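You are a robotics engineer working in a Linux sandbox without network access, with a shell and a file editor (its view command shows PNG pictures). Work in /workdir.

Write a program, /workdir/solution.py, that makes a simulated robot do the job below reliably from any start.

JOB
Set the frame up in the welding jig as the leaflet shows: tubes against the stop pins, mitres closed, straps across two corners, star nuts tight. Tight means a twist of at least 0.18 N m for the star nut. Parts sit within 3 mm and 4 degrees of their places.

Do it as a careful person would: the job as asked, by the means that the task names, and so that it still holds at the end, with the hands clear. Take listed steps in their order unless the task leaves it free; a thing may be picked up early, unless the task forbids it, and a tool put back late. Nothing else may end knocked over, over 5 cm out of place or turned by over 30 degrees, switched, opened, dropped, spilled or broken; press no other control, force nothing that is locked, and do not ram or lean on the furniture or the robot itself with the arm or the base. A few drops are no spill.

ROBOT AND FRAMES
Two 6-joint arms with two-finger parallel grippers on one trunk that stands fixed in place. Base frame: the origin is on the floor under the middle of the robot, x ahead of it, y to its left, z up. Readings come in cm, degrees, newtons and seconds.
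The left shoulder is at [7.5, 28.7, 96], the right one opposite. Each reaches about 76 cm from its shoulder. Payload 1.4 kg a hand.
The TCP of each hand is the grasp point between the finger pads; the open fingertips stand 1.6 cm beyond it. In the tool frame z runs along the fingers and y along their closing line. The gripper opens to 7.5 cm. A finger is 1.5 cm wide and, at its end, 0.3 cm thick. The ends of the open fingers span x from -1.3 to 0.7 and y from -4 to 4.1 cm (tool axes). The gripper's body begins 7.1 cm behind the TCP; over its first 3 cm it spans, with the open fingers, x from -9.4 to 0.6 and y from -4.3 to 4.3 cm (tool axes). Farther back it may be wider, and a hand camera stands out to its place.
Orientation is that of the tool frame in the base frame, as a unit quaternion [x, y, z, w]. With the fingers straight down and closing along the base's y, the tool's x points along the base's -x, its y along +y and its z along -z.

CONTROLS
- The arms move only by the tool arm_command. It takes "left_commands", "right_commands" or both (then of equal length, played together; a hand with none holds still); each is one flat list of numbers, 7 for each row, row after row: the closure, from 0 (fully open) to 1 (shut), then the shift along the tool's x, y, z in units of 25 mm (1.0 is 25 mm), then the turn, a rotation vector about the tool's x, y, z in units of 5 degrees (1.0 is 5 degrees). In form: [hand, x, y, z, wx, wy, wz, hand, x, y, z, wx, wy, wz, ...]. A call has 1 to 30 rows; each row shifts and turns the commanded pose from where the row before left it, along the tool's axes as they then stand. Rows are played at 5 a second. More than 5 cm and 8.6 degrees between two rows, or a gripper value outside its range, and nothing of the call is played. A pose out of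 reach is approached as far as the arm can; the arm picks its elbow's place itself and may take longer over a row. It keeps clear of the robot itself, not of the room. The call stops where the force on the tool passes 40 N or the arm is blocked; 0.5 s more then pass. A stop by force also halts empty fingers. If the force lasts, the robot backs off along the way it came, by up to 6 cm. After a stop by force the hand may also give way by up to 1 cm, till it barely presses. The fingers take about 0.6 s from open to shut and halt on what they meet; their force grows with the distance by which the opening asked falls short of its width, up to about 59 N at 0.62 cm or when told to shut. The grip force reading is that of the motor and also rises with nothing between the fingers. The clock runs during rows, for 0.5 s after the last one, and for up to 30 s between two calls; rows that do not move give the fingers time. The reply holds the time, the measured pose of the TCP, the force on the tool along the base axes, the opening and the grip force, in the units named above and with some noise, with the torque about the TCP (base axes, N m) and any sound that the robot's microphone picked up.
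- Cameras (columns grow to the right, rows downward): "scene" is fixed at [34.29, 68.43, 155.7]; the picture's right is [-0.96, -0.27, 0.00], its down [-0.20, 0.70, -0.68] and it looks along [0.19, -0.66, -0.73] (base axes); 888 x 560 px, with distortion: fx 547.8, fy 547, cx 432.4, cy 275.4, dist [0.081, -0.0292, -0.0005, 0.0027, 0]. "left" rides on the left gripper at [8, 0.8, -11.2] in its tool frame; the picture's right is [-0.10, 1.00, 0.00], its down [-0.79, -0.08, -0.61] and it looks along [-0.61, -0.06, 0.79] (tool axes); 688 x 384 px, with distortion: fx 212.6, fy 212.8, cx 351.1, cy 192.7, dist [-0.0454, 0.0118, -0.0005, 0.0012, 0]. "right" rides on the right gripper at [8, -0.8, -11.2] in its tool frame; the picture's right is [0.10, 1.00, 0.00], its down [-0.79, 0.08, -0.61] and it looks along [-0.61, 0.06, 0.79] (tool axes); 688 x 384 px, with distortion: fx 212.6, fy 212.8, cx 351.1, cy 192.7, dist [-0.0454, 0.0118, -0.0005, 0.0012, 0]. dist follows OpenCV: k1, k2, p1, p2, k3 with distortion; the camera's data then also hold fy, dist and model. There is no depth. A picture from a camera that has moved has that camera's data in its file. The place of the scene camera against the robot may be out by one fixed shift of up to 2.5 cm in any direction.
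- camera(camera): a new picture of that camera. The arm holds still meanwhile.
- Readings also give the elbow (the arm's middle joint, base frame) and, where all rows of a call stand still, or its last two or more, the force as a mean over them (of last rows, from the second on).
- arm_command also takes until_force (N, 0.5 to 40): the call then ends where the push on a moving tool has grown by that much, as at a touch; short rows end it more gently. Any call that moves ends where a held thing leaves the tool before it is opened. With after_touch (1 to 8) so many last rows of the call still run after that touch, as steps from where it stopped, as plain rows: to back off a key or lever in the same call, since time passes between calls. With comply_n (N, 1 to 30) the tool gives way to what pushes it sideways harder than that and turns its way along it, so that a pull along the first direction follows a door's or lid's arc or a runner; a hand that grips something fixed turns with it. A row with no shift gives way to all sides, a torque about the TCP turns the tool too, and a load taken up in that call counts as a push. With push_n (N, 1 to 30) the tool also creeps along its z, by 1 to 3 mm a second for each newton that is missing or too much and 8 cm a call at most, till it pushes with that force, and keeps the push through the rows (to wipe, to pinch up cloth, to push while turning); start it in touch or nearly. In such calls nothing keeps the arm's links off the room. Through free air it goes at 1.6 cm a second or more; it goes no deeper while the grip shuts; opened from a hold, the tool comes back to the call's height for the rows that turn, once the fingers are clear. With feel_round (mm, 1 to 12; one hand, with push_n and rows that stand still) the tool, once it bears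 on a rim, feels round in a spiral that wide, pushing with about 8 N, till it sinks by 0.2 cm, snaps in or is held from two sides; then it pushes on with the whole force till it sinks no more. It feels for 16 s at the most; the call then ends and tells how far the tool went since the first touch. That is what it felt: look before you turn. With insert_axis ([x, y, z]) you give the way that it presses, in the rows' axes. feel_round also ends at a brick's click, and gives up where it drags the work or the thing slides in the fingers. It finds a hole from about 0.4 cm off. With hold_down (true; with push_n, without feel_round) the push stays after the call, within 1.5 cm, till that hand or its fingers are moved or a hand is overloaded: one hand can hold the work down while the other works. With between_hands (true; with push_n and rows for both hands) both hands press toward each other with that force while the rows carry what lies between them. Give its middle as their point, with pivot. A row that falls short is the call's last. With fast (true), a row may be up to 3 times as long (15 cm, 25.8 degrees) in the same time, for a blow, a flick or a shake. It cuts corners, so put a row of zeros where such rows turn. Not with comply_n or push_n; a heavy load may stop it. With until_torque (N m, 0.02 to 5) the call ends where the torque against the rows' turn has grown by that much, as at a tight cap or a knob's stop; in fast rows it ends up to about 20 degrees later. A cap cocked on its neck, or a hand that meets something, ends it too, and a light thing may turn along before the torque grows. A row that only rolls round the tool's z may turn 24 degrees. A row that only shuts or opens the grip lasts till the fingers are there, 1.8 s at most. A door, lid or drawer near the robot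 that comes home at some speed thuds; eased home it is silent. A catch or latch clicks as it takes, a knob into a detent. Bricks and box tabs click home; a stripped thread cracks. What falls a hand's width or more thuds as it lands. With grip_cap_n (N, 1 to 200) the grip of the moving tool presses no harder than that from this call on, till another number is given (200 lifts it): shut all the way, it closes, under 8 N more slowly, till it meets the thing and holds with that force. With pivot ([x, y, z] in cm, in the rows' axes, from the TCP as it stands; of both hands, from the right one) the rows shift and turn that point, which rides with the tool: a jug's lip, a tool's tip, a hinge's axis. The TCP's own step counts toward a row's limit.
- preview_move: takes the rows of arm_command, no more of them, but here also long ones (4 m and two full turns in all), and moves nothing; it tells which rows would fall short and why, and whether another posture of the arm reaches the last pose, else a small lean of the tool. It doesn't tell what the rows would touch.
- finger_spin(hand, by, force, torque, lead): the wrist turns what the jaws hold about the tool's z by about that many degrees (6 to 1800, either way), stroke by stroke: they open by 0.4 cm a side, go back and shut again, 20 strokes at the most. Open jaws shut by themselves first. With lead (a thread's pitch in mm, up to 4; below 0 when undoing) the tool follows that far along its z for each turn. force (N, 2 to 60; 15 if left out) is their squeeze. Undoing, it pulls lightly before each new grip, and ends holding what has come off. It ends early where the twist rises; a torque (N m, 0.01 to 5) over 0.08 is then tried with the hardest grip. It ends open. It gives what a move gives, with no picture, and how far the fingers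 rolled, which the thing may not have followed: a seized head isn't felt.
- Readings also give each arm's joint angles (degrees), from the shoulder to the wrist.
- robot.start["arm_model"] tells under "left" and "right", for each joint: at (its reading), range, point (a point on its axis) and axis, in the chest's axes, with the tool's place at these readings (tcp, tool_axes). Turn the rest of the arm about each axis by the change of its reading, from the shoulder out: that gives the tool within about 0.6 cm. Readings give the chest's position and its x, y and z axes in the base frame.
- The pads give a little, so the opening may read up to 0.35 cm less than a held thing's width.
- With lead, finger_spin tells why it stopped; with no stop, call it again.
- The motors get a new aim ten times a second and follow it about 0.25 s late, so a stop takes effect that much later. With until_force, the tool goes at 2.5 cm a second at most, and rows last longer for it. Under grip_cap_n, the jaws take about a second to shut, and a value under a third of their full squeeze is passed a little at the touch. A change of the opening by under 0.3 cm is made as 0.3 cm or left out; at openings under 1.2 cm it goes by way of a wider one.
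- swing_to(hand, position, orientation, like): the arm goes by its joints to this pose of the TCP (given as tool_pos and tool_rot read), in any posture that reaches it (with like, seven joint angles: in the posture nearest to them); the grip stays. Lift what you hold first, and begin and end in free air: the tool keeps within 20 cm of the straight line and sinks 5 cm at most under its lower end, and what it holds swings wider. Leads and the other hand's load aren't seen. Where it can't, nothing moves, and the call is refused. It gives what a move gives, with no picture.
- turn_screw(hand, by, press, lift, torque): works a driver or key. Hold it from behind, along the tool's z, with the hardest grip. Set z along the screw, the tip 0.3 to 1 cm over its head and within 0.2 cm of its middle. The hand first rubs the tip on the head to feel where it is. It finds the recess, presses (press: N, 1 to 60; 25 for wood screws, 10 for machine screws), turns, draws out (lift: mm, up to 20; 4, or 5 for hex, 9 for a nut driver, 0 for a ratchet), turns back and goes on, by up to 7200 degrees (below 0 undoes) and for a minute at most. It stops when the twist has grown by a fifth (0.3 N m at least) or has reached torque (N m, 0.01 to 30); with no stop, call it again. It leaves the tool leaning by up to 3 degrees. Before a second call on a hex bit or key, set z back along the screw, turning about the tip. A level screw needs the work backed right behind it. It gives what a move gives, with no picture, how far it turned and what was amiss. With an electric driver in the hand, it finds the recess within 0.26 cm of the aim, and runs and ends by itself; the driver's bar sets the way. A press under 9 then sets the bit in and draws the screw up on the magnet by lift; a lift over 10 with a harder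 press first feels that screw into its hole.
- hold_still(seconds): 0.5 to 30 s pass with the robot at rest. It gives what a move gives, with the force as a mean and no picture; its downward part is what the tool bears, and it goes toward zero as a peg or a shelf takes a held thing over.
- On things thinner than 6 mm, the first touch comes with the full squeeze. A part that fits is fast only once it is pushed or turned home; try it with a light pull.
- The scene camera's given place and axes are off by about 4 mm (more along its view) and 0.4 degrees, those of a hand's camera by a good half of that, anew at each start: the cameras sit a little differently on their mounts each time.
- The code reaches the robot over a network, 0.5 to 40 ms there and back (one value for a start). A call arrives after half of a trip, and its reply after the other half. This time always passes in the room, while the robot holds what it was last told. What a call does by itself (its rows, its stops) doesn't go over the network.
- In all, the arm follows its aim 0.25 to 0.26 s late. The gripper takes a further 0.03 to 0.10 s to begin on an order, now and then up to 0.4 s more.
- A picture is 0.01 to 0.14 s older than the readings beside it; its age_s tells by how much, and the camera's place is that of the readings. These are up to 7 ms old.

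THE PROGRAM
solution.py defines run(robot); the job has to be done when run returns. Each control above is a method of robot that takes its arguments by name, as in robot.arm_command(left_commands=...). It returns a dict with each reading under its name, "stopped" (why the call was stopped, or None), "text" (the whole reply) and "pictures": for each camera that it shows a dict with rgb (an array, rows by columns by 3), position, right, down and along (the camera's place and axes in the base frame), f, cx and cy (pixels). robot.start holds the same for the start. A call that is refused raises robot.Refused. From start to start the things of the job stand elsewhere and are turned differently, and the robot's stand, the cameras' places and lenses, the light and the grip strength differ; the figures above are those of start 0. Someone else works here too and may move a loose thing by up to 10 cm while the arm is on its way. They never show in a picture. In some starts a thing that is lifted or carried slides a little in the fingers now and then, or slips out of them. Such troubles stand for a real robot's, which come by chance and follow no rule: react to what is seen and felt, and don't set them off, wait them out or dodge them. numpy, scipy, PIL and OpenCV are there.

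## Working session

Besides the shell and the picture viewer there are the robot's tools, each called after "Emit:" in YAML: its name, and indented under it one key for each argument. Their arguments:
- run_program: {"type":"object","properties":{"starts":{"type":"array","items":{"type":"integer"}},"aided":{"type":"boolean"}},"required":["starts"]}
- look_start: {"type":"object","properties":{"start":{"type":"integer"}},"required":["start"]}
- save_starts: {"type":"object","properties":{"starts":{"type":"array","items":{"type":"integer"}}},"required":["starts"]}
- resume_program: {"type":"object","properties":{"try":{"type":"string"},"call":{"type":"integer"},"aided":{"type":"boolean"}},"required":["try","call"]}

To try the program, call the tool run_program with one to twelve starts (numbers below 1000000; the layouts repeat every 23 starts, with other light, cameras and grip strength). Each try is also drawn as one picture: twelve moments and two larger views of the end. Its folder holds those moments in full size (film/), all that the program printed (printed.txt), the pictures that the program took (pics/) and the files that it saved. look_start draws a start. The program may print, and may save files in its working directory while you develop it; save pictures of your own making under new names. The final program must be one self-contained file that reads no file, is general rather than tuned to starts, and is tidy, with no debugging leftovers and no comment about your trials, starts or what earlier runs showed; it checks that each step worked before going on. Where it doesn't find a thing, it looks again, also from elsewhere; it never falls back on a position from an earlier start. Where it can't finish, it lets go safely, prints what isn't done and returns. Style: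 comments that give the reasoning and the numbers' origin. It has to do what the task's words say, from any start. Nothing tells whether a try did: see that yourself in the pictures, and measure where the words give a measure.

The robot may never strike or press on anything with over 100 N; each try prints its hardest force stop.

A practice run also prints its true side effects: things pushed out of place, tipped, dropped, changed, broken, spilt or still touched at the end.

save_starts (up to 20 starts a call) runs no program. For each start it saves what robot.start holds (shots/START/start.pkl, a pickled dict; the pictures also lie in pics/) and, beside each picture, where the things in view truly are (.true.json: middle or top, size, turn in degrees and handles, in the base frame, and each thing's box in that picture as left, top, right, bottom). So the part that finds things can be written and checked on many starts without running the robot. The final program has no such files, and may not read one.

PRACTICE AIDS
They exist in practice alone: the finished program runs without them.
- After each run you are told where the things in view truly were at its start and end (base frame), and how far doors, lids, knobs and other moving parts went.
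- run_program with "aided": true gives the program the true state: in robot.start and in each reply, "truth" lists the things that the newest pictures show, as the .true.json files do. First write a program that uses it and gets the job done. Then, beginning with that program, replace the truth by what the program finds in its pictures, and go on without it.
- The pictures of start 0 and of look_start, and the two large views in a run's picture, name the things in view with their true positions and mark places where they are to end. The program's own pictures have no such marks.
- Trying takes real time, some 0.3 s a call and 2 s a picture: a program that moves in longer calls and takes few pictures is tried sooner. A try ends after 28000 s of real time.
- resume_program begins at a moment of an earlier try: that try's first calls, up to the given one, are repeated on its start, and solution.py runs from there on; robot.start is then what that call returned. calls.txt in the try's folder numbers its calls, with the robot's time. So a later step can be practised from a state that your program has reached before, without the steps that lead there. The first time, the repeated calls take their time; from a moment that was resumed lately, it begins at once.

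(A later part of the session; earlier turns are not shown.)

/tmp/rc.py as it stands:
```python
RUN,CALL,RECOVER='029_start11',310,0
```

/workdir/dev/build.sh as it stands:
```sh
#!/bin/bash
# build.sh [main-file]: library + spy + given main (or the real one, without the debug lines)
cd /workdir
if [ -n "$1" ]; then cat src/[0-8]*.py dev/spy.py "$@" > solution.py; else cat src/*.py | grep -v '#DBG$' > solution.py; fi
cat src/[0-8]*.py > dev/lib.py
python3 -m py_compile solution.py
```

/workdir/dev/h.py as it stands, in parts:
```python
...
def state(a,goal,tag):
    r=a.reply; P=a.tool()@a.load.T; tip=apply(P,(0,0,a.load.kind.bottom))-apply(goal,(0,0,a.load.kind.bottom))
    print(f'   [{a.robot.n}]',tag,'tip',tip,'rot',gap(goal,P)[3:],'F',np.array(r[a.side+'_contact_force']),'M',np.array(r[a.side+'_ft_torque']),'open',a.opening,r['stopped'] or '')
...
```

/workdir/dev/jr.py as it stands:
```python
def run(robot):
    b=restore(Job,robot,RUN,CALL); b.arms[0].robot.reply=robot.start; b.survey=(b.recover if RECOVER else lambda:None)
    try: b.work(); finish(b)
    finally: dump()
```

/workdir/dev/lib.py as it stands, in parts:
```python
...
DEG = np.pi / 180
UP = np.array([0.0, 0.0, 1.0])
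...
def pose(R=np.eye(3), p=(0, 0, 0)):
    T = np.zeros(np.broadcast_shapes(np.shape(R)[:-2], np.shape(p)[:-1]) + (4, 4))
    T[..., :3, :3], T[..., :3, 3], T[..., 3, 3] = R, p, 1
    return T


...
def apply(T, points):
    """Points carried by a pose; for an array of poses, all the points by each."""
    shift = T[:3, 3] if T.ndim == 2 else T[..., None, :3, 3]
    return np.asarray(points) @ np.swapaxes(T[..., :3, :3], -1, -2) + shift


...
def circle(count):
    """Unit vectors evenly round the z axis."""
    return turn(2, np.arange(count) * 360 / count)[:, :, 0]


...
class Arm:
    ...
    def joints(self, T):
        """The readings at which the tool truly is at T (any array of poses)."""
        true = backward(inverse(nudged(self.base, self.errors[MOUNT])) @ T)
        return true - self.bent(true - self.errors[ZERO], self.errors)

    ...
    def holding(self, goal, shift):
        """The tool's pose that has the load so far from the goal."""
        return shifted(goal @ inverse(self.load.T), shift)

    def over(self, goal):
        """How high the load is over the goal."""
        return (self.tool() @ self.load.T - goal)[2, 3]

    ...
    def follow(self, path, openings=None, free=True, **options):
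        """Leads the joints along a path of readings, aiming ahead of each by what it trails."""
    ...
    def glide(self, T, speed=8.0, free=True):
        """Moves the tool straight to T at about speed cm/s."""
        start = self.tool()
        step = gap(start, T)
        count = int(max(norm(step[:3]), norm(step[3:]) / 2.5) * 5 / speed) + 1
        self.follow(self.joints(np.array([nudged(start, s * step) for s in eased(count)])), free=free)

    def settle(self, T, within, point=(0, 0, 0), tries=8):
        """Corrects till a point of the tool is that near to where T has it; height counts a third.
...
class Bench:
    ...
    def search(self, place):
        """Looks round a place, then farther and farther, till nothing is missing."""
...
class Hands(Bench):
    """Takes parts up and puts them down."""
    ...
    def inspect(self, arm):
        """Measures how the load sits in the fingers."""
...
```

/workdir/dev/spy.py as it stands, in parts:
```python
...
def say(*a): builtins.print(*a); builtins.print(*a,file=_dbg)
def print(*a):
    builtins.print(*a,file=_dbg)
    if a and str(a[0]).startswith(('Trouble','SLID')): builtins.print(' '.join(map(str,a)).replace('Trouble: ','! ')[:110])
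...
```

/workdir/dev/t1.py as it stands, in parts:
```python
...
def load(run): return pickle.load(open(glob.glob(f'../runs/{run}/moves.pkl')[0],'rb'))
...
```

```bash
cd /workdir; cat dev/h.py dev/j.py dev/spy.py dev/inj.py; for r in 043_start76 043_start91 043_start100 040_start70; do echo == $r; grep -n "Trouble" runs/$r/dbg.txt | head; done
```

```text
PIN_GOALS=[flat(x,y,PLATE_TOP+1.2) for x,y in ((2.5,12.5),(-2.5,12.5),(-7.5,7.5),(-7.5,-7.5))]
def state(a,goal,tag):
    r=a.reply; P=a.tool()@a.load.T; tip=apply(P,(0,0,a.load.kind.bottom))-apply(goal,(0,0,a.load.kind.bottom))
    print(f'   [{a.robot.n}]',tag,'tip',tip,'rot',gap(goal,P)[3:],'F',np.array(r[a.side+'_contact_force']),'M',np.array(r[a.side+'_ft_torque']),'open',a.opening,r['stopped'] or '')
def describe(b,leg):
    a,arm,g,c=leg; G=a.grips.taking[0][g]; out=f"{'LR'[arm]} {a.part.kind.name} p{np.degrees(np.arctan2(-G[2,0],-G[2,2])):.0f} t{np.degrees(np.arcsin(G[2,1])):.0f}"
    for s in (a,c):
        k=s.cost[arm,g].argmin(); T=s.tools[g,k]; out+=f" {s.part.place} lean{np.degrees(np.arccos(-T[2,2])):.0f} j{b.arms[arm].play(T):.0f} r{s.room[g,k]:.1f}"
    return out
def truth(a,name):
    print('   truth',[(t['centre'],t['yaw'],t['tilt']) for t in a.robot.truth if name in t['name'] and 'holder' not in t['name']])

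def quick(b,sides):
    global CHAT
    CHAT=False; views=[]
    for a in b.arms: a.swing(b.waiting(a))
    for a in b.arms: views+=b.find_jig(a)
    for a in b.arms:
        if a.side in sides:
            pts=b.spots(3,1.5,2); pts=pts[(a.sign*pts[:,1]>10)&(abs(pts[:,1])<52)]; had=np.zeros(len(pts))
            views+=[b.look_at(a,pts,had,5) for _ in range(3)]
    b.find_bounds(views); b.pick_out(views,(5,0),(27,58))
def best_leg(b,kind,goals,done=()):
    best=(np.inf,)
    for p in b.parts:
        if p.kind is kind and p not in done:
            rel=b.relief(p); c,legs=plan_legs(b.arms,p,goals,lambda:resting_places(kind,rel,b.spots(6,0,5)),rel)
            if c<best[0]: best=(c,legs)
    print('LEG',round(best[0],2),len(best[1]),describe(b,best[1][0])); return best[1]
def raw(a,rows,**opt):
    t=a.reply['clock']; r=a.note(a.robot.arm_command(**{a.side+'_commands':list(map(float,np.ravel(rows)))},**opt)); a.aim=None
    print('   raw',opt.keys(),round(r['clock']-t,1),'s:',' / '.join(l for l in r['text'].split('\n') if not l.startswith(('left_','right_','clock','chest','truth')))[:400])
    return r
CHAT=False
def plate_in_base(b):
    p=(b.arms[0].mount@inverse(nudged(b.arms[0].base,b.arms[0].errors[MOUNT])))[:3,3]
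    return np.array([41+5*round((p[0]-41)/5),0.5+5*round((p[1]-0.5)/5),74])
_TN={'stop pin':'red stop pin','long tube':'long mitred tube','short tube':'short mitred tube','strap':'corner strap','star nut':'star nut','pin holder':'stop pin holder'}
def true_of(b,p,tr):
    c=[t for t in tr if t['name']==_TN[p.kind.name]]
    if not c: return ''
    o=plate_in_base(b); t=min(c,key=lambda t:norm(t['centre']-o-p.place)); mid=apply(p.T,(0,0,-1.0 if p.kind is PIN else 0))
    return f"true-belief {t['centre']-o-mid} tilt {t['tilt']} vs {np.degrees(np.arccos(np.clip(p.T[2,2],-1,1))):.0f}"+(f" yaw {wrap(t['yaw']-heading(p.T[:3,0]),180):.1f}" if p.kind not in(PIN,NUT) else '')
def wrapm(cls,name,before=None,after=None):
    f=getattr(cls,name)
    def g(self,*a,**k):
        if before: before(self,*a,**k)
        r=f(self,*a,**k)
        if after: after(self,*a,**k)
        return r
    setattr(cls,name,g)
def clock(b): return f"[{b.arms[0].robot.n} {b.arms[0].robot.clock:.0f}s cpu{time.process_time():.0f}]"
wrapm(Job,'carry',lambda b,leg,place:print('LEG',clock(b),describe(b,leg),place and place.name))
wrapm(Job,'advance',snap)
wrapm(Job,'recover',lambda b:(print('RECOVER',clock(b)),snap(b)))
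wrapm(Job,'tighten',lambda b,p:print('TIGHTEN',clock(b)))
wrapm(Job,'pick_out',None,lambda b,*a:print('   picked out; missing',[k.name for k in b.missing()],clock(b)))
wrapm(Job,'survey',None,lambda b:print('   parts',[(p.kind.name[:6],p.place.round(0).tolist(),round(float(p.fit),2)) for p in b.parts]))
wrapm(Job,'inspect',None,lambda b,a:a.robot.truth and print('      ',true_of(b,Part(a.load.kind,a.tool()@a.load.T),a.robot.truth)))
def finish(b):
    say('END',clock(b),'troubles',b.troubles,'undone',len(b.left_undone()),b.left_undone()[:2])
PATIENCE=7
def run(robot):
    b=Job(Spy(robot))
    try: b.work(); finish(b)
    finally: dump()
import resource
def finish(b):
    say('END',clock(b),'troubles',b.troubles,'undone',len(b.left_undone()),b.left_undone()[:2],resource.getrusage(0).ru_maxrss//1000,'MB')
wrapm(Job,'shove',lambda b,p:say('SHOVE',clock(b),p.kind.name,p.place.round(0),p.T[2,:3].round(1)))
wrapm(Job,'topple',lambda b,*a:say('TOPPLE',clock(b)))
_po=Job.pick_out
def _po2(b,views,*a):
    old=list(b.parts); _po(b,views,*a); tr=[t for e in LOG[-len(views):] for t in e['truth']]
    if len(old)>3:
        for p in b.parts:
            if p not in old: print('   FOUND',p.kind.name,p.place,p.T[2,:3],round(p.fit,2),true_of(b,p,tr))
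        for k in set(b.missing()): print('   MISSING',k.name,{(*(np.array(t['centre'])-plate_in_base(b)).round(0).tolist(),t['tilt']) for t in tr if t['name']==_TN[k.name]})
Job.pick_out=_po2
import pickle,time
np.set_printoptions(suppress=True,precision=2,linewidth=200)
LOG=[]; TRUTH={}
import builtins
_dbg=open('dbg.txt','w',buffering=1)
def say(*a): builtins.print(*a); builtins.print(*a,file=_dbg)
def print(*a):
    builtins.print(*a,file=_dbg)
    if a and str(a[0]).startswith(('Trouble','SLID')): builtins.print(' '.join(map(str,a)).replace('Trouble: ','! ')[:110])
class Spy:
    def __init__(s,robot): s.r=robot; s.start=robot.start; s.Refused=robot.Refused; s.n=0; s.truth=[]; s.clock=0; s.reply=None
    def __getattr__(s,k):
        f=getattr(s.r,k)
        def g(**kw):
            s.n+=1; r=f(**kw); s.reply=r; s.clock=r.get('clock',s.clock)
            if k=='camera':
                s.last=r['pictures'][kw['camera']]; s.truth=r.get('truth',[])
            return r
        return g
_look=Bench.look
def _spy_look(self,arm):
    pre=arm.tool(); q0=arm.q; v=_look(self,arm); r=arm.robot
    if CHAT: print(f'  [{r.n}] look {arm.side} holes {getattr(v,"holes",0)} corr',gap(pre,arm.tool()),'sd',np.sqrt(np.diag(v.doubt_at(arm.tool()[:3,3]))))
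    pic=dict(r.last); pic['rgb']=cv2.imencode('.png',pic['rgb'])[1] if KEEP else None
    LOG.append(dict(n=r.n,side=arm.side,pic=pic,T=v.T,lens=arm.lens(),opening=arm.opening,truth=r.truth,holes=getattr(v,'holes',0),
        parts=[(p.kind.name,p.T) for p in self.parts],load=arm.load and (arm.load.kind.name,arm.load.T),wood=arm.wood,doubt=v.doubt,q=arm.q))
    v.n=r.n
    return v
Bench.look=_spy_look; KEEP=True
MOVES=[]
def dump(): pickle.dump(LOG,open('log.pkl','wb')); pickle.dump(MOVES,open('moves.pkl','wb'))
CHAT=True
_follow=Arm.follow
def _spy_follow(self,path,*a,**k):
    q0=self.q; r=_follow(self,path,*a,**k); miss=self.q-path[-1]
    MOVES.append(dict(side=self.side,n=self.robot.n,q0=q0,path=np.array(path),q=self.q,free=k.get('free',True),load=self.load and (self.load.kind.name,self.load.T),
        F=self.reply[self.side+'_contact_force'],M=self.reply[self.side+'_ft_torque'],aim=backward(self.aim)))
    if CHAT and abs(miss).max()>0.6: print(f'  [{self.robot.n}] miss',miss,'rows',len(path),'peak',abs(np.diff(np.r_[[q0],path],axis=0)).max(0).round(1))
    return r
Arm.follow=_spy_follow
_KINDS={k.name:k for k in (PIN,LONG,SHORT,STRAP,NUT,HOLDER)}
def plain(o):
    if isinstance(o,Part): return ('Part',{k:(v.name if isinstance(v,Kind) else v) for k,v in o.__dict__.items() if not isinstance(v,(Part,Stop))})
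    return o
def unplain(o):
    if isinstance(o,tuple) and o[0]=='Part':
        p=Part(_KINDS[o[1]['kind']],o[1]['T']); p.__dict__.update({k:v for k,v in o[1].items() if k!='kind'}); return p
    return o
def snap(b):
    n=b.arms[0].robot.n
    d=dict(arms=[{k:plain(v) for k,v in a.__dict__.items() if k not in('robot','field','reply')} for a in b.arms],parts=[plain(p) for p in b.parts],
           backdrop=b.backdrop.astype(np.float16),busy=b.busy and b.arms.index(b.busy),n=n,extra={k:v for k,v in b.__dict__.items() if k in('troubles','area')},likely=[(k.name,T) for k,T,p in b.likely if p is RESTING],dropped=[k.name for k in b.dropped],places=[(p.corrections,p.tight) for p in getattr(b,'places',[])],checked=getattr(b,'checked',None) and b.checked.name)
    pickle.dump(d,open(f'snap{n}.pkl','wb'))
def restore(cls,robot,run,n):
    d=pickle.load(open(f'/workdir/runs/{run}/snap{n}.pkl','rb')); r=Spy(robot); now=robot.start
    r.start=pickle.load(open(f'/workdir/shots/{int(run.split("start")[1])%23}/start.pkl','rb')); b=cls(r); r.n=n
    for a,s in zip(b.arms,d['arms']): a.__dict__.update({k:unplain(v) for k,v in s.items()}); a.reply=now
    b.parts=[unplain(p) for p in d['parts']]; b.backdrop=d['backdrop'].astype(np.float32); b.busy=None if d['busy'] is None else b.arms[d['busy']]
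    b.__dict__.update(d['extra'])
    for p,(c,t) in zip(getattr(b,'places',[]),d.get('places',[])): p.corrections,p.tight=c,t
    b.likely+=[(_KINDS[k],T,RESTING) for k,T in d.get('likely',[])[10:]]; b.dropped={_KINDS[k] for k in d.get('dropped',[])}
    b.checked=_KINDS.get(d.get('checked')); return b
_rng=np.random.default_rng(int(time.time()*1e3)%2**31); _P={PIN:.2,LONG:.3,SHORT:.35,STRAP:.45,NUT:.5}; _count={}
_send=Arm.send; _travel=Bench.travel
def _inj_travel(b,arm,q,opening=None):
    L=arm.load; arm.slip=bool(L and L.lifted and _count.get(L.kind,0)<2 and _rng.random()<_P[L.kind] and b.troubles<PATIENCE-4 and b.attempt)
    try: _travel(b,arm,q,opening)
    finally: arm.slip=False
def _inj_send(a,aims,openings=None,**k):
    if getattr(a,'slip',False):
        a.slip=False; n=int(_rng.integers(2,max(min(len(aims)-5,14),3))); _count[a.load.kind]=_count.get(a.load.kind,0)+1
        _send(a,aims[:n+2],[0]*n+[a.load.width+1.5]*2); a.aim=None
        raise Stopped(f'INJ {a.load.kind.name} row {n}/{len(aims)} z{(a.tool()@a.load.T)[2,3]:.0f}')
    return _send(a,aims,openings,**k)
Arm.send=_inj_send; Bench.travel=_inj_travel; PATIENCE=18
== 043_start76
83:Trouble: the stop pin does not go in
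91:Trouble: the stop pin is not where it should be
185:Trouble: the right arm was stopped in row 6 (right hand): the held thing left the tool; the commanded pose is now the measured one
401:Trouble: the right arm was stopped in row 11 (right hand): the held thing left the tool; the commanded pose is now the measured one
452:Trouble: the nut is not on its stud
== 043_start91
87:Trouble: the stop pin does not go in
124:Trouble: the stop pin is the other way round
161:Trouble: the short tube is not where it should be
== 043_start100
46:Trouble: the stop pin is not where it should be
143:Trouble: the stop pin does not go in
== 040_start70
139:Trouble: the stop pin does not go in
166:Trouble: the short tube is not where it should be
```

```bash
cd /workdir; sed -n '22,34p;74,92p' runs/043_start76/dbg.txt | cut -c1-170; echo; sed -n '30,42p;80,88p' runs/043_start91/dbg.txt | cut -c1-170
```

```text
       true-belief [ 0.42 -0.18 -0.34] tilt 41 vs 33
   inspect [-0.14 -0.   -0.07  0.03  0.05 -0.05] 0.49 0.52 55 2.39
       true-belief [ 0.41 -0.41 -0.02] tilt 8 vs 1
   [63] above tip [-0.05  0.1   2.32] rot [-0.13  0.31 -0.01] F [-1.3 -0.3 -1.1] M [0.07 0.   0.01] open 2.39 
   [64] peck tip [0.19 0.05 2.17] rot [-0.67 -0.2   0.43] F [-2.2 -2.1  2.2] M [0.02 0.03 0.  ] open 2.39 
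   [72] above tip [0.02 0.07 2.46] rot [ 0.1  -0.01 -0.05] F [ 0.1 -0.7 -0.8] M [ 0.   -0.04 -0.03] open 2.39 
   [73] peck tip [0.28 0.03 2.13] rot [-0.15 -0.82  0.17] F [-1.2 -0.1  0.5] M [0.04 0.03 0.  ] open 2.39 
   inspect [-0.01  0.   -0.23  0.    0.03 -0.01] 0.43 0.63 56 2.39
       true-belief [ 0.51 -0.46  0.03] tilt 10 vs 1
   [77] above tip [-0.02 -0.07  2.32] rot [ 0.01  0.06 -0.07] F [ 0.3 -0.1 -1.4] M [ 0.02  0.03 -0.02] open 2.39 
   [78] peck tip [0.59 0.12 2.12] rot [ 0.2  -1.49 -0.03] F [ 0.1 -0.8 -0.7] M [ 0.    0.   -0.01] open 2.39 
   [83] above tip [ 0.18 -0.03  2.4 ] rot [ 0.06 -0.11  0.  ] F [ 1.   1.8 -1.5] M [ 0.03  0.   -0.03] open 2.39 
   [84] peck tip [ 0.49 -0.08  2.11] rot [-0.16 -1.12 -0.32] F [0.  0.7 0.5] M [0.   0.02 0.  ] open 2.39 
   [182] seen tip [-0.13 -0.34  1.5 ] rot [-2.28  0.52 -0.11] F [-2.9  1.2  5.6] M [ 0.01  0.1  -0.05] open 2.39 
   inspect [-0.15 -0.02 -0.29  0.05 -0.07 -0.09] 0.48 0.67 54 2.39
       true-belief [ 0.44 -0.36 -0.14] tilt 18 vs 1
   [192] above tip [-0.06 -0.31  2.4 ] rot [ 0.14 -0.02 -0.25] F [ 0.7 -0.4 -1. ] M [ 0.    0.   -0.01] open 2.39 
   [193] peck tip [-0.06 -0.24  1.62] rot [-0.5   0.22  0.06] F [-1.6 -1.4 -0.3] M [-0.02  0.    0.05] open 2.39 
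   inspect [ 0.07 -0.02 -0.11  0.09  0.16 -0.15] 0.36 0.4 54 2.39
       true-belief [ 0.43 -0.24  0.22] tilt 19 vs 0
   [199] above tip [ 0.13 -0.15  2.45] rot [0.04 0.11 0.03] F [-0.4  0.2 -1.6] M [0.01 0.02 0.01] open 2.39 
   [200] peck tip [ 0.07 -0.27  1.69] rot [-0.41  0.02 -0.08] F [-1.9 -1.   0.5] M [ 0.04  0.09 -0.02] open 2.39 
Trouble: the stop pin does not go in
RECOVER [201 318s cpu36]
   inspect [-0.16 -0.   -0.33  0.   -0.09 -0.  ] 0.48 0.66 54 2.39
       true-belief [ 0.39 -0.31 -0.09] tilt 19 vs 0
   [209] low tip [-0.21 -0.26  0.26] rot [-0.38  0.2  -0.23] F [-0.6  0.6 -1.3] M [ 0.02  0.   -0.01] open 2.39 
   [210] seat tip [ 0.19 -0.04  0.26] rot [-0.06 -0.35  0.15] F [ 0.4 -0.3 -0.8] M [ 0.02  0.04 -0.01] open 2.39 
   [211] seat tip [0.55 0.1  0.23] rot [-0.08 -1.1  -0.2 ] F [-1.5  0.1 -0.3] M [ 0.02  0.   -0.03] open 2.39 
   sight stop pin [  0.8   -1.21  -0.   155.65 -90.41   0.  ] -0.14 0.15 0.11 74
Trouble: the stop pin is not where it should be
RECOVER [215 334s cpu36]

LEG [61 161s cpu37] R stop pin p35 t0 [ 15.03 -37.06   3.2 ] lean35 j10 r2.2 [-7.5  7.5  3.8] lean35 j8 r2.2 stop pin at (-7.5, 7.5)
   sight stop pin [ 0.04  0.1   0.   -0.    0.   -0.  ] 0.0 0.59 0.49 70
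   at grip [-0.1   0.04 -0.02 -0.03  0.21  0.08]
   gripped [-0.09  0.01 -0.03 -0.03  0.16  0.05] 2.4 59.7
   lifted [ 0.    0.04 -0.11  0.01 -0.08  0.03]
   inspect [-0.05 -0.   -0.    0.03 -0.31 -0.02] 0.49 0.49 44 2.4
       true-belief [-0.01 -0.12 -0.03] tilt 0 vs 0
   inspect [-0.03  0.   -0.01 -0.02 -0.15  0.01] 0.49 0.48 44 2.4
       true-belief [ 0.01 -0.03  0.01] tilt 0 vs 0
   [74] above tip [0.06 0.04 2.37] rot [ 0.11 -0.2  -0.01] F [ 2.5  3.  -1.9] M [-0.04  0.07 -0.02] open 2.4 
   [75] peck tip [-0.01  0.15  1.77] rot [ 0.28 -0.07  0.18] F [-0.2  0.5  0.4] M [-0.03 -0.01  0.  ] open 2.4 
   [84] above tip [0.05 0.08 2.37] rot [ 0.31 -0.25  0.05] F [ 1.6  3.7 -1.3] M [-0.04  0.   -0.04] open 2.4 
   [85] peck tip [0.05 0.06 1.84] rot [ 0.41  0.04 -0.09] F [-1.  -2.3 -2.6] M [ 0.03 -0.01 -0.01] open 2.4 
   [172] peck tip [0.04 0.04 1.85] rot [ 0.53 -0.78 -0.09] F [-0.5  0.1 -1.3] M [-0.02 -0.01  0.02] open 2.4 
   [177] above tip [ 0.01 -0.21  2.53] rot [ 0.09 -0.05  0.04] F [ 1.   2.8 -2.1] M [-0.01  0.06 -0.01] open 2.4 
   [178] peck tip [0.17 0.05 1.83] rot [ 0.62 -0.56  0.07] F [-1.8 -1.9 -0.5] M [-0.05 -0.02  0.01] open 2.4 
   inspect [-0.06  0.   -0.   -0.02 -0.3   0.02] 0.48 0.54 44 2.4
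       true-belief [-0.01 -0.02 -0.01] tilt 1 vs 0
   [184] above tip [ 0.24 -0.17  2.4 ] rot [-0.01 -0.14  0.18] F [ 1.5  1.1 -1.7] M [-0.02  0.    0.  ] open 2.4 
   [185] peck tip [0.47 0.25 2.04] rot [ 0.88 -0.72  0.  ] F [1.9 2.2 0.1] M [-0.04  0.06  0.03] open 2.4 
Trouble: the stop pin does not go in
RECOVER [186 316s cpu39]
```

```bash
cd /workdir; sed -n '88,102p;136,146p' runs/043_start100/dbg.txt | cut -c1-170; echo; sed -n '82,96p;132,141p' runs/040_start70/dbg.txt | cut -c1-170
```

```text
   at grip [ 0.21  0.06  0.36 -0.05 -0.67  0.17]
   gripped [ 0.42  0.11  0.39  0.5  -1.34  0.19] 2.41 53.1
   lifted [-0.22 -0.1  -0.68 -0.05  1.11 -0.21]
   inspect [-0.08 -0.03  0.2   0.13 -0.21 -0.18] 0.55 0.63 40 2.41
       true-belief [-0.03  0.08  0.03] tilt 90 vs 90
   inspect [ 0.02 -0.01  0.22  0.05 -0.17 -0.07] 0.45 0.49 41 2.41
       true-belief [ 0.05 -0.04  0.01] tilt 1 vs 1
   [150] above tip [0.01 0.05 2.5 ] rot [ 0.2   0.2  -0.09] F [-0.8 -1.1 -0.7] M [0.04 0.01 0.02] open 2.41 
   [151] peck tip [ 0.33 -0.1   1.74] rot [-0.05 -0.7  -0.52] F [ 0.2  0.6 -0.6] M [-0.08  0.01 -0.01] open 2.41 
   [155] above tip [ 0.02 -0.01  2.13] rot [-0.08  0.05  0.03] F [ 2.4  3.1 -2.5] M [-0.04  0.01 -0.01] open 2.41 
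   [156] peck tip [0.05 0.04 1.81] rot [ 0.39 -0.42 -0.14] F [-1.1 -2.1 -0.3] M [ 0.01  0.01 -0.02] open 2.41 
   inspect [ 0.11 -0.01  0.1   0.04  0.1  -0.06] 0.45 0.37 41 2.41
       true-belief [-0.01  0.07 -0.01] tilt 2 vs 1
   [162] above tip [-0.01 -0.06  2.28] rot [-0.04  0.12 -0.04] F [ 2.1  2.4 -2.1] M [-0.02 -0.02  0.01] open 2.41 
   [163] peck tip [0.3  0.33 2.02] rot [ 0.93 -0.63 -0.09] F [ 0.7  0.8 -0.7] M [-0.03  0.07  0.  ] open 2.41 
   [255] peck tip [-0.14 -0.04  1.96] rot [ 0.65 -0.28  0.07] F [-1.6 -2.5 -0.7] M [ 0.    0.01 -0.03] open 2.38 
   [260] above tip [ 0.   -0.16  2.5 ] rot [0.2  0.01 0.16] F [-0.1 -0.1 -2. ] M [-0.01 -0.01  0.04] open 2.38 
   [261] peck tip [0.24 0.07 1.99] rot [ 1.01 -0.79 -0.21] F [-1.4 -2.2 -0.2] M [0.03 0.03 0.02] open 2.38 
   inspect [ 0.08  0.    0.06 -0.01  0.04  0.02] 0.51 0.55 40 2.38
       true-belief [ 0.14 -0.   -0.07] tilt 2 vs 0
   [266] above tip [ 0.2  -0.24  2.39] rot [-0.01  0.1  -0.14] F [-1.5 -1.5 -0.4] M [0.02 0.01 0.01] open 2.38 
   [267] peck tip [0.52 0.26 2.09] rot [ 0.98 -0.94  0.05] F [ 1.   0.7 -0.2] M [ 0.    0.04 -0.01] open 2.38 
Trouble: the stop pin does not go in
RECOVER [268 456s cpu53]
   inspect [ 0.01  0.01  0.09 -0.02 -0.1   0.03] 0.61 0.68 39 2.38
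       true-belief [ 0.11  0.02 -0.06] tilt 3 vs 0

LEG [147 312s cpu50] L stop pin p-45 t0 [-15.92 -13.95   1.24] lean45 j55 r2.2 [-2.5 12.5  3.8] lean45 j16 r1.0 stop pin at (-2.5, 12.5)
   sight stop pin [-0.06  0.06  0.    0.    0.   -0.27] 0.04 0.68 0.68 57
   at grip [ 0.05  0.04  0.2  -0.12 -0.18  0.01]
   gripped [ 0.03  0.05  0.18 -0.06 -0.13  0.01] 2.38 52.8
   lifted [-0.01 -0.17  0.14 -0.28 -0.14 -0.29]
   inspect [-0.02 -0.01 -0.   -0.03  0.08 -0.03] 0.59 0.56 22 2.38
       true-belief [ 0.14  0.06 -0.04] tilt 90 vs 90
   inspect [-0.01 -0.01  0.02 -0.02  0.01 -0.02] 0.4 0.4 22 2.38
       true-belief [ 0.07  0.01 -0.05] tilt 0 vs 0
   [165] above tip [0.06 0.01 2.21] rot [-0.1  -0.16  0.04] F [-1.  -0.5 -1.7] M [0.01 0.01 0.  ] open 2.38 
   [166] peck tip [-0.   -0.03  1.78] rot [-0.04  0.1   0.2 ] F [-0.3  0.5 -1.5] M [-0.01  0.06 -0.01] open 2.38 
   [171] above tip [-0.02  0.01  2.32] rot [0.13 0.2  0.18] F [ 0.1  0.6 -1. ] M [ 0.03 -0.01  0.07] open 2.38 
   [172] peck tip [ 0.42 -0.09  2.06] rot [-0.74 -0.65  0.28] F [ 0.7  0.1 -0.7] M [ 0.    0.03 -0.03] open 2.38 
   inspect [-0.01 -0.01  0.02 -0.02 -0.03 -0.02] 0.4 0.41 22 2.38
       true-belief [ 0.04 -0.01 -0.06] tilt 0 vs 0
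   [238] peck tip [-0.05 -0.17  1.86] rot [ 0.11 -0.34 -0.07] F [-2.2  0.7  0. ] M [-0.03 -0.01 -0.03] open 2.38 
   [242] above tip [ 0.02 -0.27  2.26] rot [ 0.06 -0.09 -0.02] F [-0.8  0.  -1. ] M [ 0.01 -0.02  0.  ] open 2.38 
   [243] peck tip [-0.02 -0.23  1.89] rot [-0.34  0.24 -0.06] F [1.9 2.2 2.3] M [ 0.11  0.04 -0.01] open 2.38 
   inspect [-0.01 -0.01  0.01 -0.02 -0.04 -0.02] 0.43 0.43 22 2.38
       true-belief [ 0.05 -0.03 -0.01] tilt 1 vs 1
   [250] above tip [ 0.14 -0.18  2.35] rot [ 0.06  0.16 -0.  ] F [ 0.1  0.  -0.7] M [0.04 0.02 0.02] open 2.38 
   [251] peck tip [ 0.41 -0.32  2.04] rot [-0.51 -0.52  0.  ] F [1.3 0.4 0. ] M [0.04 0.02 0.  ] open 2.38 
Trouble: the stop pin does not go in
RECOVER [252 448s cpu52]
   inspect [-0.   -0.01  0.01 -0.02 -0.08 -0.02] 0.4 0.4 22 2.38
```

```bash
cd /workdir; for r in 043_start91:30,88 043_start100:88,143 040_start70:82,139; do echo == $r; sed -n "${r#*:}p" runs/${r%:*}/dbg.txt | grep -E "above|peck|seat|seen" | sed -E 's/ +/ /g; s/ rot.*F / F/; s/ M .*//' | paste - - | cut -c1-150; done
```

```text
== 043_start91:30,88
 [74] above tip [0.06 0.04 2.37] F[ 2.5 3. -1.9]	 [75] peck tip [-0.01 0.15 1.77] F[-0.2 0.5 0.4]
 [84] above tip [0.05 0.08 2.37] F[ 1.6 3.7 -1.3]	 [85] peck tip [0.05 0.06 1.84] F[-1. -2.3 -2.6]
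 [91] above tip [ 0.04 -0.07 2.31] F[ 0.9 0.9 -0.7]	 [92] peck tip [0.23 0.04 1.84] F[-1.8 -2.3 -0.9]
 [99] above tip [ 0.09 -0.05 2.34] F[ 0.2 -0.8 -0.9]	 [100] peck tip [0.1 0.03 1.73] F[-2.1 -0.5 1.9]
 [105] above tip [0.14 0.11 2.54] F[ 1.8 1.5 -1.1]	 [106] peck tip [0.14 0.09 1.84] F[-0.4 -0.5 0.8]
 [111] above tip [0. 0.08 2.47] F[ 1.1 1.5 -1.3]	 [112] peck tip [0.1 0.28 1.96] F[-1.7 -1.2 1.2]
 [115] above tip [-0.13 0.03 2.48] F[ 1. 0.7 -1.7]	 [116] peck tip [0.06 0.1 1.78] F[-2.2 -3.2 -1.6]
 [122] above tip [-0.05 -0.06 2.35] F[ 2.1 2.9 -1.9]	 [123] peck tip [0.09 0.11 1.74] F[ 2. 2.8 -1.4]
 [130] above tip [ 0.06 -0.12 2.4 ] F[ 2.1 1.1 -2.1]	 [131] peck tip [0.18 0.15 1.91] F[-0.1 1. 0.7]
 [136] above tip [0. 0. 2.31] F[-1.9 -1.1 -0.7]	 [137] peck tip [0.01 0.22 1.81] F[-1.4 -1.9 -1.5]
 [144] above tip [0.35 0.01 2.4 ] F[ 1.3 0.9 -2.2]	 [145] peck tip [0.55 0.36 2.05] F[1.7 3.1 0.3]
 [150] above tip [0.16 0.2 2.6 ] F[ 1.8 2.4 -0.6]	 [151] peck tip [0.05 0.08 1.73] F[-2.2 -3.3 0.5]
 [156] above tip [-0.02 0.29 2.24] F[-0.3 0. -0.8]	 [157] peck tip [0. 0.21 1.79] F[-2.3 -2.9 -0.3]
 [160] above tip [-0.11 0.14 2.17] F[ 1.6 1.6 -1.2]	 [161] peck tip [0.02 0.46 2. ] F[ 2.3 2.1 -0.8]
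 [166] above tip [-0.31 0.03 2.42] F[-0.7 -1.8 -1.7]	 [167] peck tip [-0.05 0.2 1.79] F[-0.3 -2.3 -0.2]
 [171] above tip [-0.25 -0.18 2.39] F[-0.6 -0.6 -1.6]	 [172] peck tip [0.04 0.04 1.85] F[-0.5 0.1 -1.3]
 [177] above tip [ 0.01 -0.21 2.53] F[ 1. 2.8 -2.1]	 [178] peck tip [0.17 0.05 1.83] F[-1.8 -1.9 -0.5]
 [184] above tip [ 0.24 -0.17 2.4 ] F[ 1.5 1.1 -1.7]	 [185] peck tip [0.47 0.25 2.04] F[1.9 2.2 0.1]
== 043_start100:88,143
 [150] above tip [0.01 0.05 2.5 ] F[-0.8 -1.1 -0.7]	 [151] peck tip [ 0.33 -0.1 1.74] F[ 0.2 0.6 -0.6]
 [155] above tip [ 0.02 -0.01 2.13] F[ 2.4 3.1 -2.5]	 [156] peck tip [0.05 0.04 1.81] F[-1.1 -2.1 -0.3]
 [162] above tip [-0.01 -0.06 2.28] F[ 2.1 2.4 -2.1]	 [163] peck tip [0.3 0.33 2.02] F[ 0.7 0.8 -0.7]
 [168] above tip [0.16 0.04 2.46] F[ 1.2 0.8 -1. ]	 [169] peck tip [0.31 0.21 1.98] F[-1.1 -1.7 -0.9]
 [174] above tip [0.03 0.09 2.33] F[-0.7 -0.6 -0.9]	 [175] peck tip [0.08 0.47 1.99] F[-1.1 -0.1 -2. ]
 [179] above tip [-0.01 0.14 2.53] F[-0.8 -1.4 -0.8]	 [180] peck tip [0.17 0.51 2.12] F[ 0.9 0.9 -1. ]
 [183] above tip [-0.12 0. 2.27] F[ 0.8 0.6 -1.1]	 [184] peck tip [0.03 0.3 2.14] F[-0.1 -0.9 -1.6]
 [191] above tip [-0.1 -0.07 2.59] F[-1.3 -2. -1.6]	 [192] peck tip [0.08 0.04 1.74] F[-1.4 -2.5 -0.2]
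 [198] above tip [ 0.09 -0.08 2.37] F[-1.4 -2.3 -0.6]	 [199] peck tip [0.36 0.23 2.03] F[-1. -1.6 -1.1]
 [208] above tip [-0.08 -0.04 2.12] F[-1.6 -2.4 -1.3]	 [209] peck tip [0.21 0.36 2.34] F[-1. -0.3 -1.5]
 [216] above tip [0.2 0.02 2.37] F[-0.4 -0.9 -1.9]	 [217] peck tip [0.57 0.29 1.98] F[-0.6 -0.5 -0.2]
 [223] above tip [0.19 0.19 2.34] F[ 0.3 1.9 -1.6]	 [224] peck tip [0.09 0.06 1.97] F[-1.3 -1.2 -0.8]
 [228] above tip [-0.05 0.24 2.2 ] F[-0.7 -2.1 -0.5]	 [229] peck tip [0.13 0.45 1.98] F[-1.9 -2.2 -0.1]
 [237] above tip [-0.18 0.25 2.43] F[ 0.9 3.6 -2.2]	 [238] peck tip [-0.12 0.45 2.01] F[-1.5 -1.6 -0.7]
 [247] above tip [-0.22 0.06 2.51] F[-0.8 -0.6 -2. ]	 [248] peck tip [0.1 0.11 1.94] F[-2.2 -0.9 2.6]
 [254] above tip [-0.19 -0.13 2.32] F[-0.2 -1. -2.4]	 [255] peck tip [-0.14 -0.04 1.96] F[-1.6 -2.5 -0.7]
 [260] above tip [ 0. -0.16 2.5 ] F[-0.1 -0.1 -2. ]	 [261] peck tip [0.24 0.07 1.99] F[-1.4 -2.2 -0.2]
 [266] above tip [ 0.2 -0.24 2.39] F[-1.5 -1.5 -0.4]	 [267] peck tip [0.52 0.26 2.09] F[ 1. 0.7 -0.2]
== 040_start70:82,139
 [165] above tip [0.06 0.01 2.21] F[-1. -0.5 -1.7]	 [166] peck tip [-0. -0.03 1.78] F[-0.3 0.5 -1.5]
 [171] above tip [-0.02 0.01 2.32] F[ 0.1 0.6 -1. ]	 [172] peck tip [ 0.42 -0.09 2.06] F[ 0.7 0.1 -0.7]
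 [179] above tip [-0.04 0. 2.33] F[-1.5 -0.9 -2. ]	 [180] peck tip [ 0.04 -0.1 1.93] F[ 0.7 1.1 -0.4]
 [183] above tip [0.11 0. 2.09] F[ 2.3 -0.1 -2.1]	 [184] peck tip [-0.02 -0.02 1.71] F[-1.9 -0.2 -0.1]
 [186] above tip [0. 0.07 2.35] F[-2.1 -0.4 -0.5]	 [187] peck tip [0.38 0.02 2.04] F[-0.7 0.4 0.2]
 [192] above tip [-0.02 0.19 2.31] F[ 1.9 0.5 -0.4]	 [193] peck tip [0.42 0.07 2.02] F[-0.8 -0.3 -0.7]
 [196] above tip [-0.14 0.06 2.31] F[ 0.9 0.5 -0.3]	 [197] peck tip [0.36 0.04 2.01] F[ 0.5 0.2 -0.7]
 [200] above tip [-0.08 -0.17 2.25] F[ 2.2 0.6 -1.9]	 [201] peck tip [ 0.28 -0.3 1.99] F[-1.1 -0.4 0.6]
 [205] above tip [ 0.03 -0.18 2.29] F[ 0.3 0.6 -1. ]	 [206] peck tip [ 0.07 -0.15 1.94] F[-2.4 -0.1 0.1]
 [207] above tip [-0.01 0.05 2.28] F[-1.7 -0.7 -0.1]	 [208] peck tip [ 0.02 -0. 1.83] F[-2.2 -0.2 0.2]
 [212] above tip [0.29 0.04 2.51] F[-1.2 -0.2 -1.8]	 [213] peck tip [ 0.41 -0.2 2. ] F[ 0.7 -0.3 1.2]
 [220] above tip [0.24 0.23 2.38] F[-0.1 -0.2 -1.6]	 [221] peck tip [0.29 0.07 2.05] F[-1.4 -1. 0.1]
 [224] above tip [0.01 0.26 2.11] F[ 1. -0.2 -1.4]	 [225] peck tip [-0. 0.15 1.94] F[-1.6 -0.3 -1. ]
 [227] above tip [-0.12 0.15 2.43] F[-0.3 0.3 -1.1]	 [228] peck tip [-0.08 0.11 1.9 ] F[-2. -0.5 -0.8]
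 [232] above tip [-0.2 0.03 2.43] F[-2.1 -0.7 -0.9]	 [233] peck tip [-0.08 -0.04 1.67] F[-3.6 -0.9 0.1]
 [237] above tip [-0.13 -0.17 2.51] F[-1.4 -0.1 -1. ]	 [238] peck tip [-0.05 -0.17 1.86] F[-2.2 0.7 0. ]
 [242] above tip [ 0.02 -0.27 2.26] F[-0.8 0. -1. ]	 [243] peck tip [-0.02 -0.23 1.89] F[1.9 2.2 2.3]
 [250] above tip [ 0.14 -0.18 2.35] F[ 0.1 0. -0.7]	 [251] peck tip [ 0.41 -0.32 2.04] F[1.3 0.4 0. ]
```

```bash
cd /workdir; cat > /tmp/pk.py <<'E'
import re,glob,sys,numpy as np,collections
rows=[]
for d in sorted(glob.glob('/workdir/runs/03[6-9]_*')+glob.glob('/workdir/runs/04[03]_*')):
    kind=None;cur=None
    for l in open(d+'/dbg.txt'):
        if l.startswith(('LEG','RECOVER','TIGHTEN')):
            if cur and cur['p']: rows.append(cur)
            cur=None
            if l.startswith('LEG'):
                k='pin' if 'stop pin p' in l else 'strap' if 'strap p' in l else 'nut' if 'nut p' in l else None
                if k: cur=dict(run=d[-12:],k=k,p=[],l=l,fail=False)
        if cur is None: continue
        m=re.search(r'(above|peck|seat|seen) tip \[([^\]]*)\]',l)
        if m and m[1]=='peck': cur['p'].append(np.array(m[2].split(),float))
        if 'does not go in' in l: cur['fail']=True
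for k in ('pin','strap','nut'):
    r=[x for x in rows if x['k']==k]
    print(k,len(r),sorted(collections.Counter(len(x['p']) for x in r).items()),'fail',sum(x['fail'] for x in r))
r=[x for x in rows if x['k']=='pin']
z=np.array([p[2] for x in r for p in x['p']]); print(np.histogram(z,np.arange(0.9,2.4,0.1)))
for x in r:
    if len(x['p'])>6: print(x['run'],len(x['p']),x['fail'],re.sub(r'\s+',' ',x['l'].split(']',1)[1])[:140])
E
python3 /tmp/pk.py
```

```text
pin 219 [(1, 141), (2, 29), (3, 18), (4, 4), (5, 3), (6, 4), (7, 3), (8, 2), (9, 6), (10, 2), (13, 1), (14, 1), (18, 5)] fail 4
strap 64 [(1, 62), (2, 2)] fail 0
nut 62 [(1, 60), (2, 1), (3, 1)] fail 0
(array([ 6, 29, 44, 40, 49, 22, 23, 23, 62, 65, 77, 75, 15,  0]), array([0.9, 1. , 1.1, 1.2, 1.3, 1.4, 1.5, 1.6, 1.7, 1.8, 1.9, 2. , 2.1,
       2.2, 2.3]))
/036_start30 14 False  L stop pin p55 t0 [ 0.83 -40.81 3.2 ] lean55 j7 r2.2 [ 2.5 12.5 3.8] lean55 j31 r2.2 stop pin at (2.5, 12.5) 
/036_start31 9 False  R stop pin p35 t0 [ 14.8 -43.43 3.27] lean35 j10 r2.2 [-7.5 7.5 3.8] lean35 j15 r2.2 stop pin at (-7.5, 7.5) 
/038_start48 13 False  R stop pin p40 t0 [ 10.04 -40.43 3.2 ] lean40 j18 r2.2 [-7.5 7.5 3.8] lean40 j9 r2.2 stop pin at (-7.5, 7.5) 
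/038_start50 10 False  L stop pin p-45 t0 [ -6.43 -25.14 1.24] lean45 j36 r1.4 [-2.5 12.5 3.8] lean45 j22 r1.0 stop pin at (-2.5, 12.5) 
/039_start58 8 False  R stop pin p30 t0 [ 17.02 -21.74 3.2 ] lean30 j9 r2.2 [-7.5 7.5 3.8] lean30 j11 r2.2 stop pin at (-7.5, 7.5) 
/039_start60 7 False  L stop pin p35 t0 [ 14.62 -19.41 3.2 ] lean35 j8 r1.4 [ 2.5 12.5 3.8] lean35 j52 r1.4 stop pin at (2.5, 12.5) 
/039_start60 8 False  R stop pin p50 t0 [ 21.58 -24.84 3.2 ] lean50 j11 r2.2 [ -7.5 -12.5 3.76] lean50 j41 r1.4 None 
/039_start62 7 False  L stop pin p40 t0 [ 8.68 -16.31 3.2 ] lean40 j9 r0.6 [ 2.5 12.5 3.8] lean40 j49 r1.4 stop pin at (2.5, 12.5) 
/040_start66 9 False  R stop pin p-40 t0 [ 7.7 -16.17 3.17] lean15 j7 r1.0 [-7.5 -7.5 3.8] lean40 j24 r2.2 stop pin at (-7.5, -7.5) 
/040_start68 7 False  R stop pin p45 t0 [ 17.91 -30.49 3.2 ] lean45 j11 r2.2 [ -7.5 -12.5 3.76] lean45 j52 r1.4 None 
/040_start70 18 True  L stop pin p-45 t0 [-15.92 -13.95 1.24] lean45 j55 r2.2 [-2.5 12.5 3.8] lean45 j16 r1.0 stop pin at (-2.5, 12.5) 
/040_start76 10 False  R stop pin p55 t0 [ 19.55 -24.52 3.2 ] lean55 j4 r0.4 [ -7.5 -12.5 3.76] lean55 j36 r1.4 None 
/040_start77 9 False  R stop pin p35 t0 [ 14.81 -43.38 3.2 ] lean35 j11 r2.2 [-7.5 7.5 3.8] lean35 j14 r2.2 stop pin at (-7.5, 7.5) 
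043_start100 18 True  R stop pin p55 t0 [ 2.29 -19.28 1.24] lean38 j15 r0.2 [-2.5 12.5 3.8] lean55 j13 r1.4 stop pin at (-2.5, 12.5) 
/043_start76 18 True  L stop pin p60 t0 [ 6.57 -17.2 3.03] lean31 j9 r0.4 [ 2.5 12.5 3.8] lean60 j29 r1.4 stop pin at (2.5, 12.5) 
/043_start76 9 False  L stop pin p45 t0 [ 2.86 -30.02 3.2 ] lean45 j10 r1.0 [ 2.5 12.5 3.8] lean45 j56 r1.0 stop pin at (2.5, 12.5) 
/043_start76 9 False  R stop pin p55 t0 [ 19.42 -24.53 3.2 ] lean55 j4 r0.6 [ -7.5 -12.5 3.76] lean55 j36 r1.4 None 
/043_start91 18 True  R stop pin p35 t0 [ 15.03 -37.06 3.2 ] lean35 j10 r2.2 [-7.5 7.5 3.8] lean35 j8 r2.2 stop pin at (-7.5, 7.5) 
/043_start99 9 False  R stop pin p30 t0 [ 0.83 -40.73 3.2 ] lean30 j38 r2.2 [-7.5 -7.5 3.8] lean30 j12 r2.2 stop pin at (-7.5, -7.5) 
/043_start99 18 False  R stop pin p55 t0 [ 19.5 -24.5 3.19] lean55 j4 r0.6 [ -7.5 -12.5 3.76] lean55 j36 r1.4 None 
```

```bash
cd /workdir; cat dev/res.sh; ls dev; grep -n "^LEG" runs/043_start100/dbg.txt | sed -n 1,6p | cut -c1-150; grep -n "^LEG" runs/043_start99/dbg.txt | cut -c1-150 | head -8
```

```text
#!/bin/bash
# res.sh RUN CALL [recover]
cd /workdir; echo "RUN,CALL,RECOVER='$1',$2,${3:-0}" > /tmp/rc.py; dev/build.sh dev/h.py dev/j.py /tmp/rc.py dev/jr.py
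a1.py
a10.py
a2.py
a3.py
a4.py
a5.py
a6.py
a7.py
a8.py
a9.py
b1.py
b2.py
b3.py
b4.py
base0.py
build.sh
c1.py
c2.py
c3.py
c4.py
cal0.pkl
cal23.pkl
e1.py
e2.py
e3.py
e4.py
e5.py
e6.py
e7.py
e8.py
e9.py
ed.py
f1.py
f2.py
g1.py
g2.py
g3.py
g4.py
g5.py
h.py
inj.py
j.py
jr.py
k1.py
k2.py
k3.py
k4.py
k5.py
kin0.py
layouts.pkl
layouts2.pkl
lib.py
m.py
n1.py
n2.py
n3.py
off.py
p0.py
p1.py
p2.py
q1.py
q2.py
q3.py
q4.py
q5.py
q6.py
q7.py
q8.py
q9.py
r1.py
r2.py
r3.py
r4.py
r5.py
r6.py
r7.py
res.sh
s1.py
s2.py
s3.py
s4.py
s5.py
s6.py
s7.py
s8.py
show.py
spy.py
t1.py
t2.py
t3.py
u1.py
v0.py
w1.py
16:LEG [39 90s cpu35] R stop pin p35 t0 [ 14.91 -43.4    3.2 ] lean35 j10 r2.2 [-7.5  7.5  3.8] lean35 j14 r2.2 stop pin at (-7.5, 7.5)
30:LEG [60 149s cpu38] R stop pin p40 t0 [ 18.47 -32.62   3.2 ] lean40 j7 r2.2 [-7.5 -7.5  3.8] lean40 j48 r2.2 stop pin at (-7.5, -7.5)
44:LEG [77 175s cpu42] R stop pin p-85 t0 [  0.38 -23.71   1.24] lean16 j8 r1.0 [-14.7  -10.5    1.24] lean5 j20 r1.4 None
58:LEG [88 202s cpu48] R stop pin p-45 t0 [ -3.39 -30.28   1.24] lean45 j42 r1.4 [-7.5  -2.5   3.76] lean45 j18 r1.4 None
72:LEG [109 239s cpu49] L stop pin p0 t0 [-7.36 -2.53  3.76] lean0 j20 r1.0 [ 2.5 12.5  3.8] lean0 j10 r2.2 stop pin at (2.5, 12.5)
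86:LEG [133 286s cpu51] R stop pin p55 t0 [  2.29 -19.28   1.24] lean38 j15 r0.2 [-2.5 12.5  3.8] lean55 j13 r1.4 stop pin at (-2.5, 12.5)
16:LEG [43 112s cpu35] R stop pin p45 t0 [  6.59 -17.24   3.04] lean32 j8 r2.2 [-7.5 -7.5  3.8] lean45 j15 r2.2 stop pin at (-7.5, -7.5)
49:LEG [88 258s cpu53] R stop pin p30 t0 [ -5.62 -27.94   3.69] lean15 j19 r2.2 [-7.5 -7.5  3.8] lean30 j12 r2.2 stop pin at (-7.5, -7.5)
63:LEG [103 310s cpu60] R stop pin p30 t0 [  0.83 -40.73   3.2 ] lean30 j38 r2.2 [-7.5 -7.5  3.8] lean30 j12 r2.2 stop pin at (-7.5, -7.5)
99:LEG [169 400s cpu66] R stop pin p90 t0 [ -5.82 -27.53   1.24] lean0 j13 r2.2 [-14.7  -40.5    1.24] lean0 j52 r2.2 None
111:LEG [186 430s cpu70] L stop pin p-45 t0 [-14.52 -40.48   1.24] lean45 j18 r2.2 [-2.5 12.5  3.8] lean45 j25 r1.0 stop pin at (-2.5, 12.5)
127:LEG [213 482s cpu74] R stop pin p55 t0 [ 19.5  -24.5    3.19] lean55 j4 r0.6 [ -7.5  -12.5    3.76] lean55 j36 r1.4 None
195:LEG [355 675s cpu77] L stop pin p0 t0 [ -7.53 -12.48   3.76] lean0 j12 r1.4 [ 2.5 12.5  3.8] lean0 j13 r1.0 stop pin at (2.5, 12.5)
209:LEG [377 704s cpu79] L stop pin p120 t0 [ 10.52 -16.27   1.24] lean33 j3 r0.0 [-14.7   -4.5    1.24] lean30 j11 r1.4 None
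```

```bash
cd /workdir; cat dev/jr.py; cat > dev/x1.py <<'E'
def _enter(self,arm,goal,depth):
    mouth=apply(arm.load.T,arm.load.kind.bottom*UP); res={}
    def at(z,aside=0,tilt=(0,0,0)):
        T=arm.holding(goal,z*UP+aside); tip=apply(T,mouth); R=pose(cv2.Rodrigues(np.array(tilt,float)*DEG)[0])
        return pose(p=tip)@R@pose(p=-tip)@T
    k=0
    for tried in range(30):
        arm.settle(at(depth+0.35),0.07,mouth)
        arm.glide(at(depth-0.9),4,free=False); state(arm,goal,'peck'); z0=arm.over(goal); way='plain'
        if z0>depth-0.4:
            way=('deep','circle','wobble','both')[k%4]; k+=1
            if way=='deep': arm.glide(at(depth-2.0),4,free=False)
            elif way=='circle': arm.follow(arm.joints(np.array([at(depth-1.2,0.5*c) for c in circle(8)]+[at(depth-1.2)])),free=False)
            elif way=='wobble': arm.follow(arm.joints(np.array([at(depth-1.2,0,2.5*c) for c in circle(8)]+[at(depth-1.2)])),free=False)
            else: arm.follow(arm.joints(np.array([at(depth-1.8,0.4*c) for c in circle(6)]*2+[at(depth-1.8)])),free=False)
            state(arm,goal,way)
        res.setdefault(way,[]).append((round(z0,2),round(arm.over(goal),2)))
        arm.glide(at(depth+0.6),4,free=False)
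        if tried%3==1: self.inspect(arm)
        if k>=16: break
    for w in res: say(w,' '.join(f'{a}>{b}' for a,b in res[w]))
    raise SystemExit
Hands.enter=_enter
_run=run
def run(robot):
    try: _run(robot)
    except SystemExit: pass
E
echo "RUN,CALL,RECOVER='043_start91',61,0" > /tmp/rc.py; dev/build.sh dev/h.py dev/j.py /tmp/rc.py dev/jr.py dev/x1.py
```

```text
def run(robot):
    b=restore(Job,robot,RUN,CALL); b.arms[0].robot.reply=robot.start; b.survey=(b.recover if RECOVER else lambda:None)
    try: b.work(); finish(b)
    finally: dump()
```

Emit:
resume_program:
  try: "043_start91"
  call: 61
  aided: true

```text
start 91: the program ran to its end; ended at 322 s after 108 calls; force stops 0; side effects: wj stop is still touched; picture: runs/044_start91/film.png
truly, at the start (base frame, cm): red stop pin middle [50.1, -9.5, 75.2], turned -46.0 degrees; red stop pin middle [58.5, -15.5, 76.7], turned -90.0 degrees; red stop pin middle [68.9, -20.0, 76.2], turned 89.0 degrees; red stop pin middle [66.1, -26.5, 76.2], turned -120.0 degrees; long mitred tube middle [71.1, 27.4, 75.0], turned 64.0 degrees; long mitred tube middle [57.3, 37.8, 75.0], turned -71.0 degrees; short mitred tube middle [41.4, 42.6, 75.0], turned -80.0 degrees; short mitred tube middle [43.2, 29.6, 75.0], turned 35.0 degrees; corner strap middle [42.1, -7.8, 74.5], turned 137.0 degrees; corner strap middle [53.1, -14.4, 74.5], turned -92.0 degrees; star nut middle [56.2, -33.3, 75.0], turned 39.0 degrees; star nut middle [37.9, -17.8, 75.0], turned -4.0 degrees
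truly, at the end (base frame, cm): red stop pin middle [50.1, -9.5, 75.2], turned -46.0 degrees; red stop pin middle [68.9, -20.0, 76.2], turned 89.0 degrees; red stop pin middle [43.5, 18.0, 79.5], turned -90.0 degrees; long mitred tube middle [71.1, 27.4, 75.0], turned 64.0 degrees; long mitred tube middle [57.3, 37.8, 75.0], turned -71.0 degrees; short mitred tube middle [41.4, 42.6, 75.0], turned -80.0 degrees; short mitred tube middle [43.2, 29.6, 75.0], turned 35.0 degrees; corner strap middle [42.1, -7.8, 74.5], turned 137.0 degrees; corner strap middle [53.1, -14.4, 74.5], turned -92.0 degrees; star nut middle [56.2, -33.3, 75.0], turned 39.0 degrees; star nut middle [37.9, -17.8, 75.0], turned -4.0 degrees; stop pin holder middle [58.5, -18.1, 75.2], turned -90.0 degrees
deep 1.75>1.69 2.03>1.96 1.79>0.22 1.99>1.9
plain 1.15>1.15 1.29>1.29
circle 1.91>1.14 1.85>0.97 1.82>1.11 1.81>1.07
wobble 1.79>1.17 2.02>2.04 1.88>1.61 1.66>1.45
both 1.82>0.05 1.96>0.74 1.91>0.41 1.92>0.75
```

```bash
cd /workdir; sed -i "s/way=('deep','circle','wobble','both')\[k%4\]/way=('circle','both')[k%2]/; s/if k>=16/if k>=12/" dev/x1.py; echo "RUN,CALL,RECOVER='043_start100',133,0" > /tmp/rc.py; dev/build.sh dev/h.py dev/j.py /tmp/rc.py dev/jr.py dev/x1.py
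```

```text
(no output)
```

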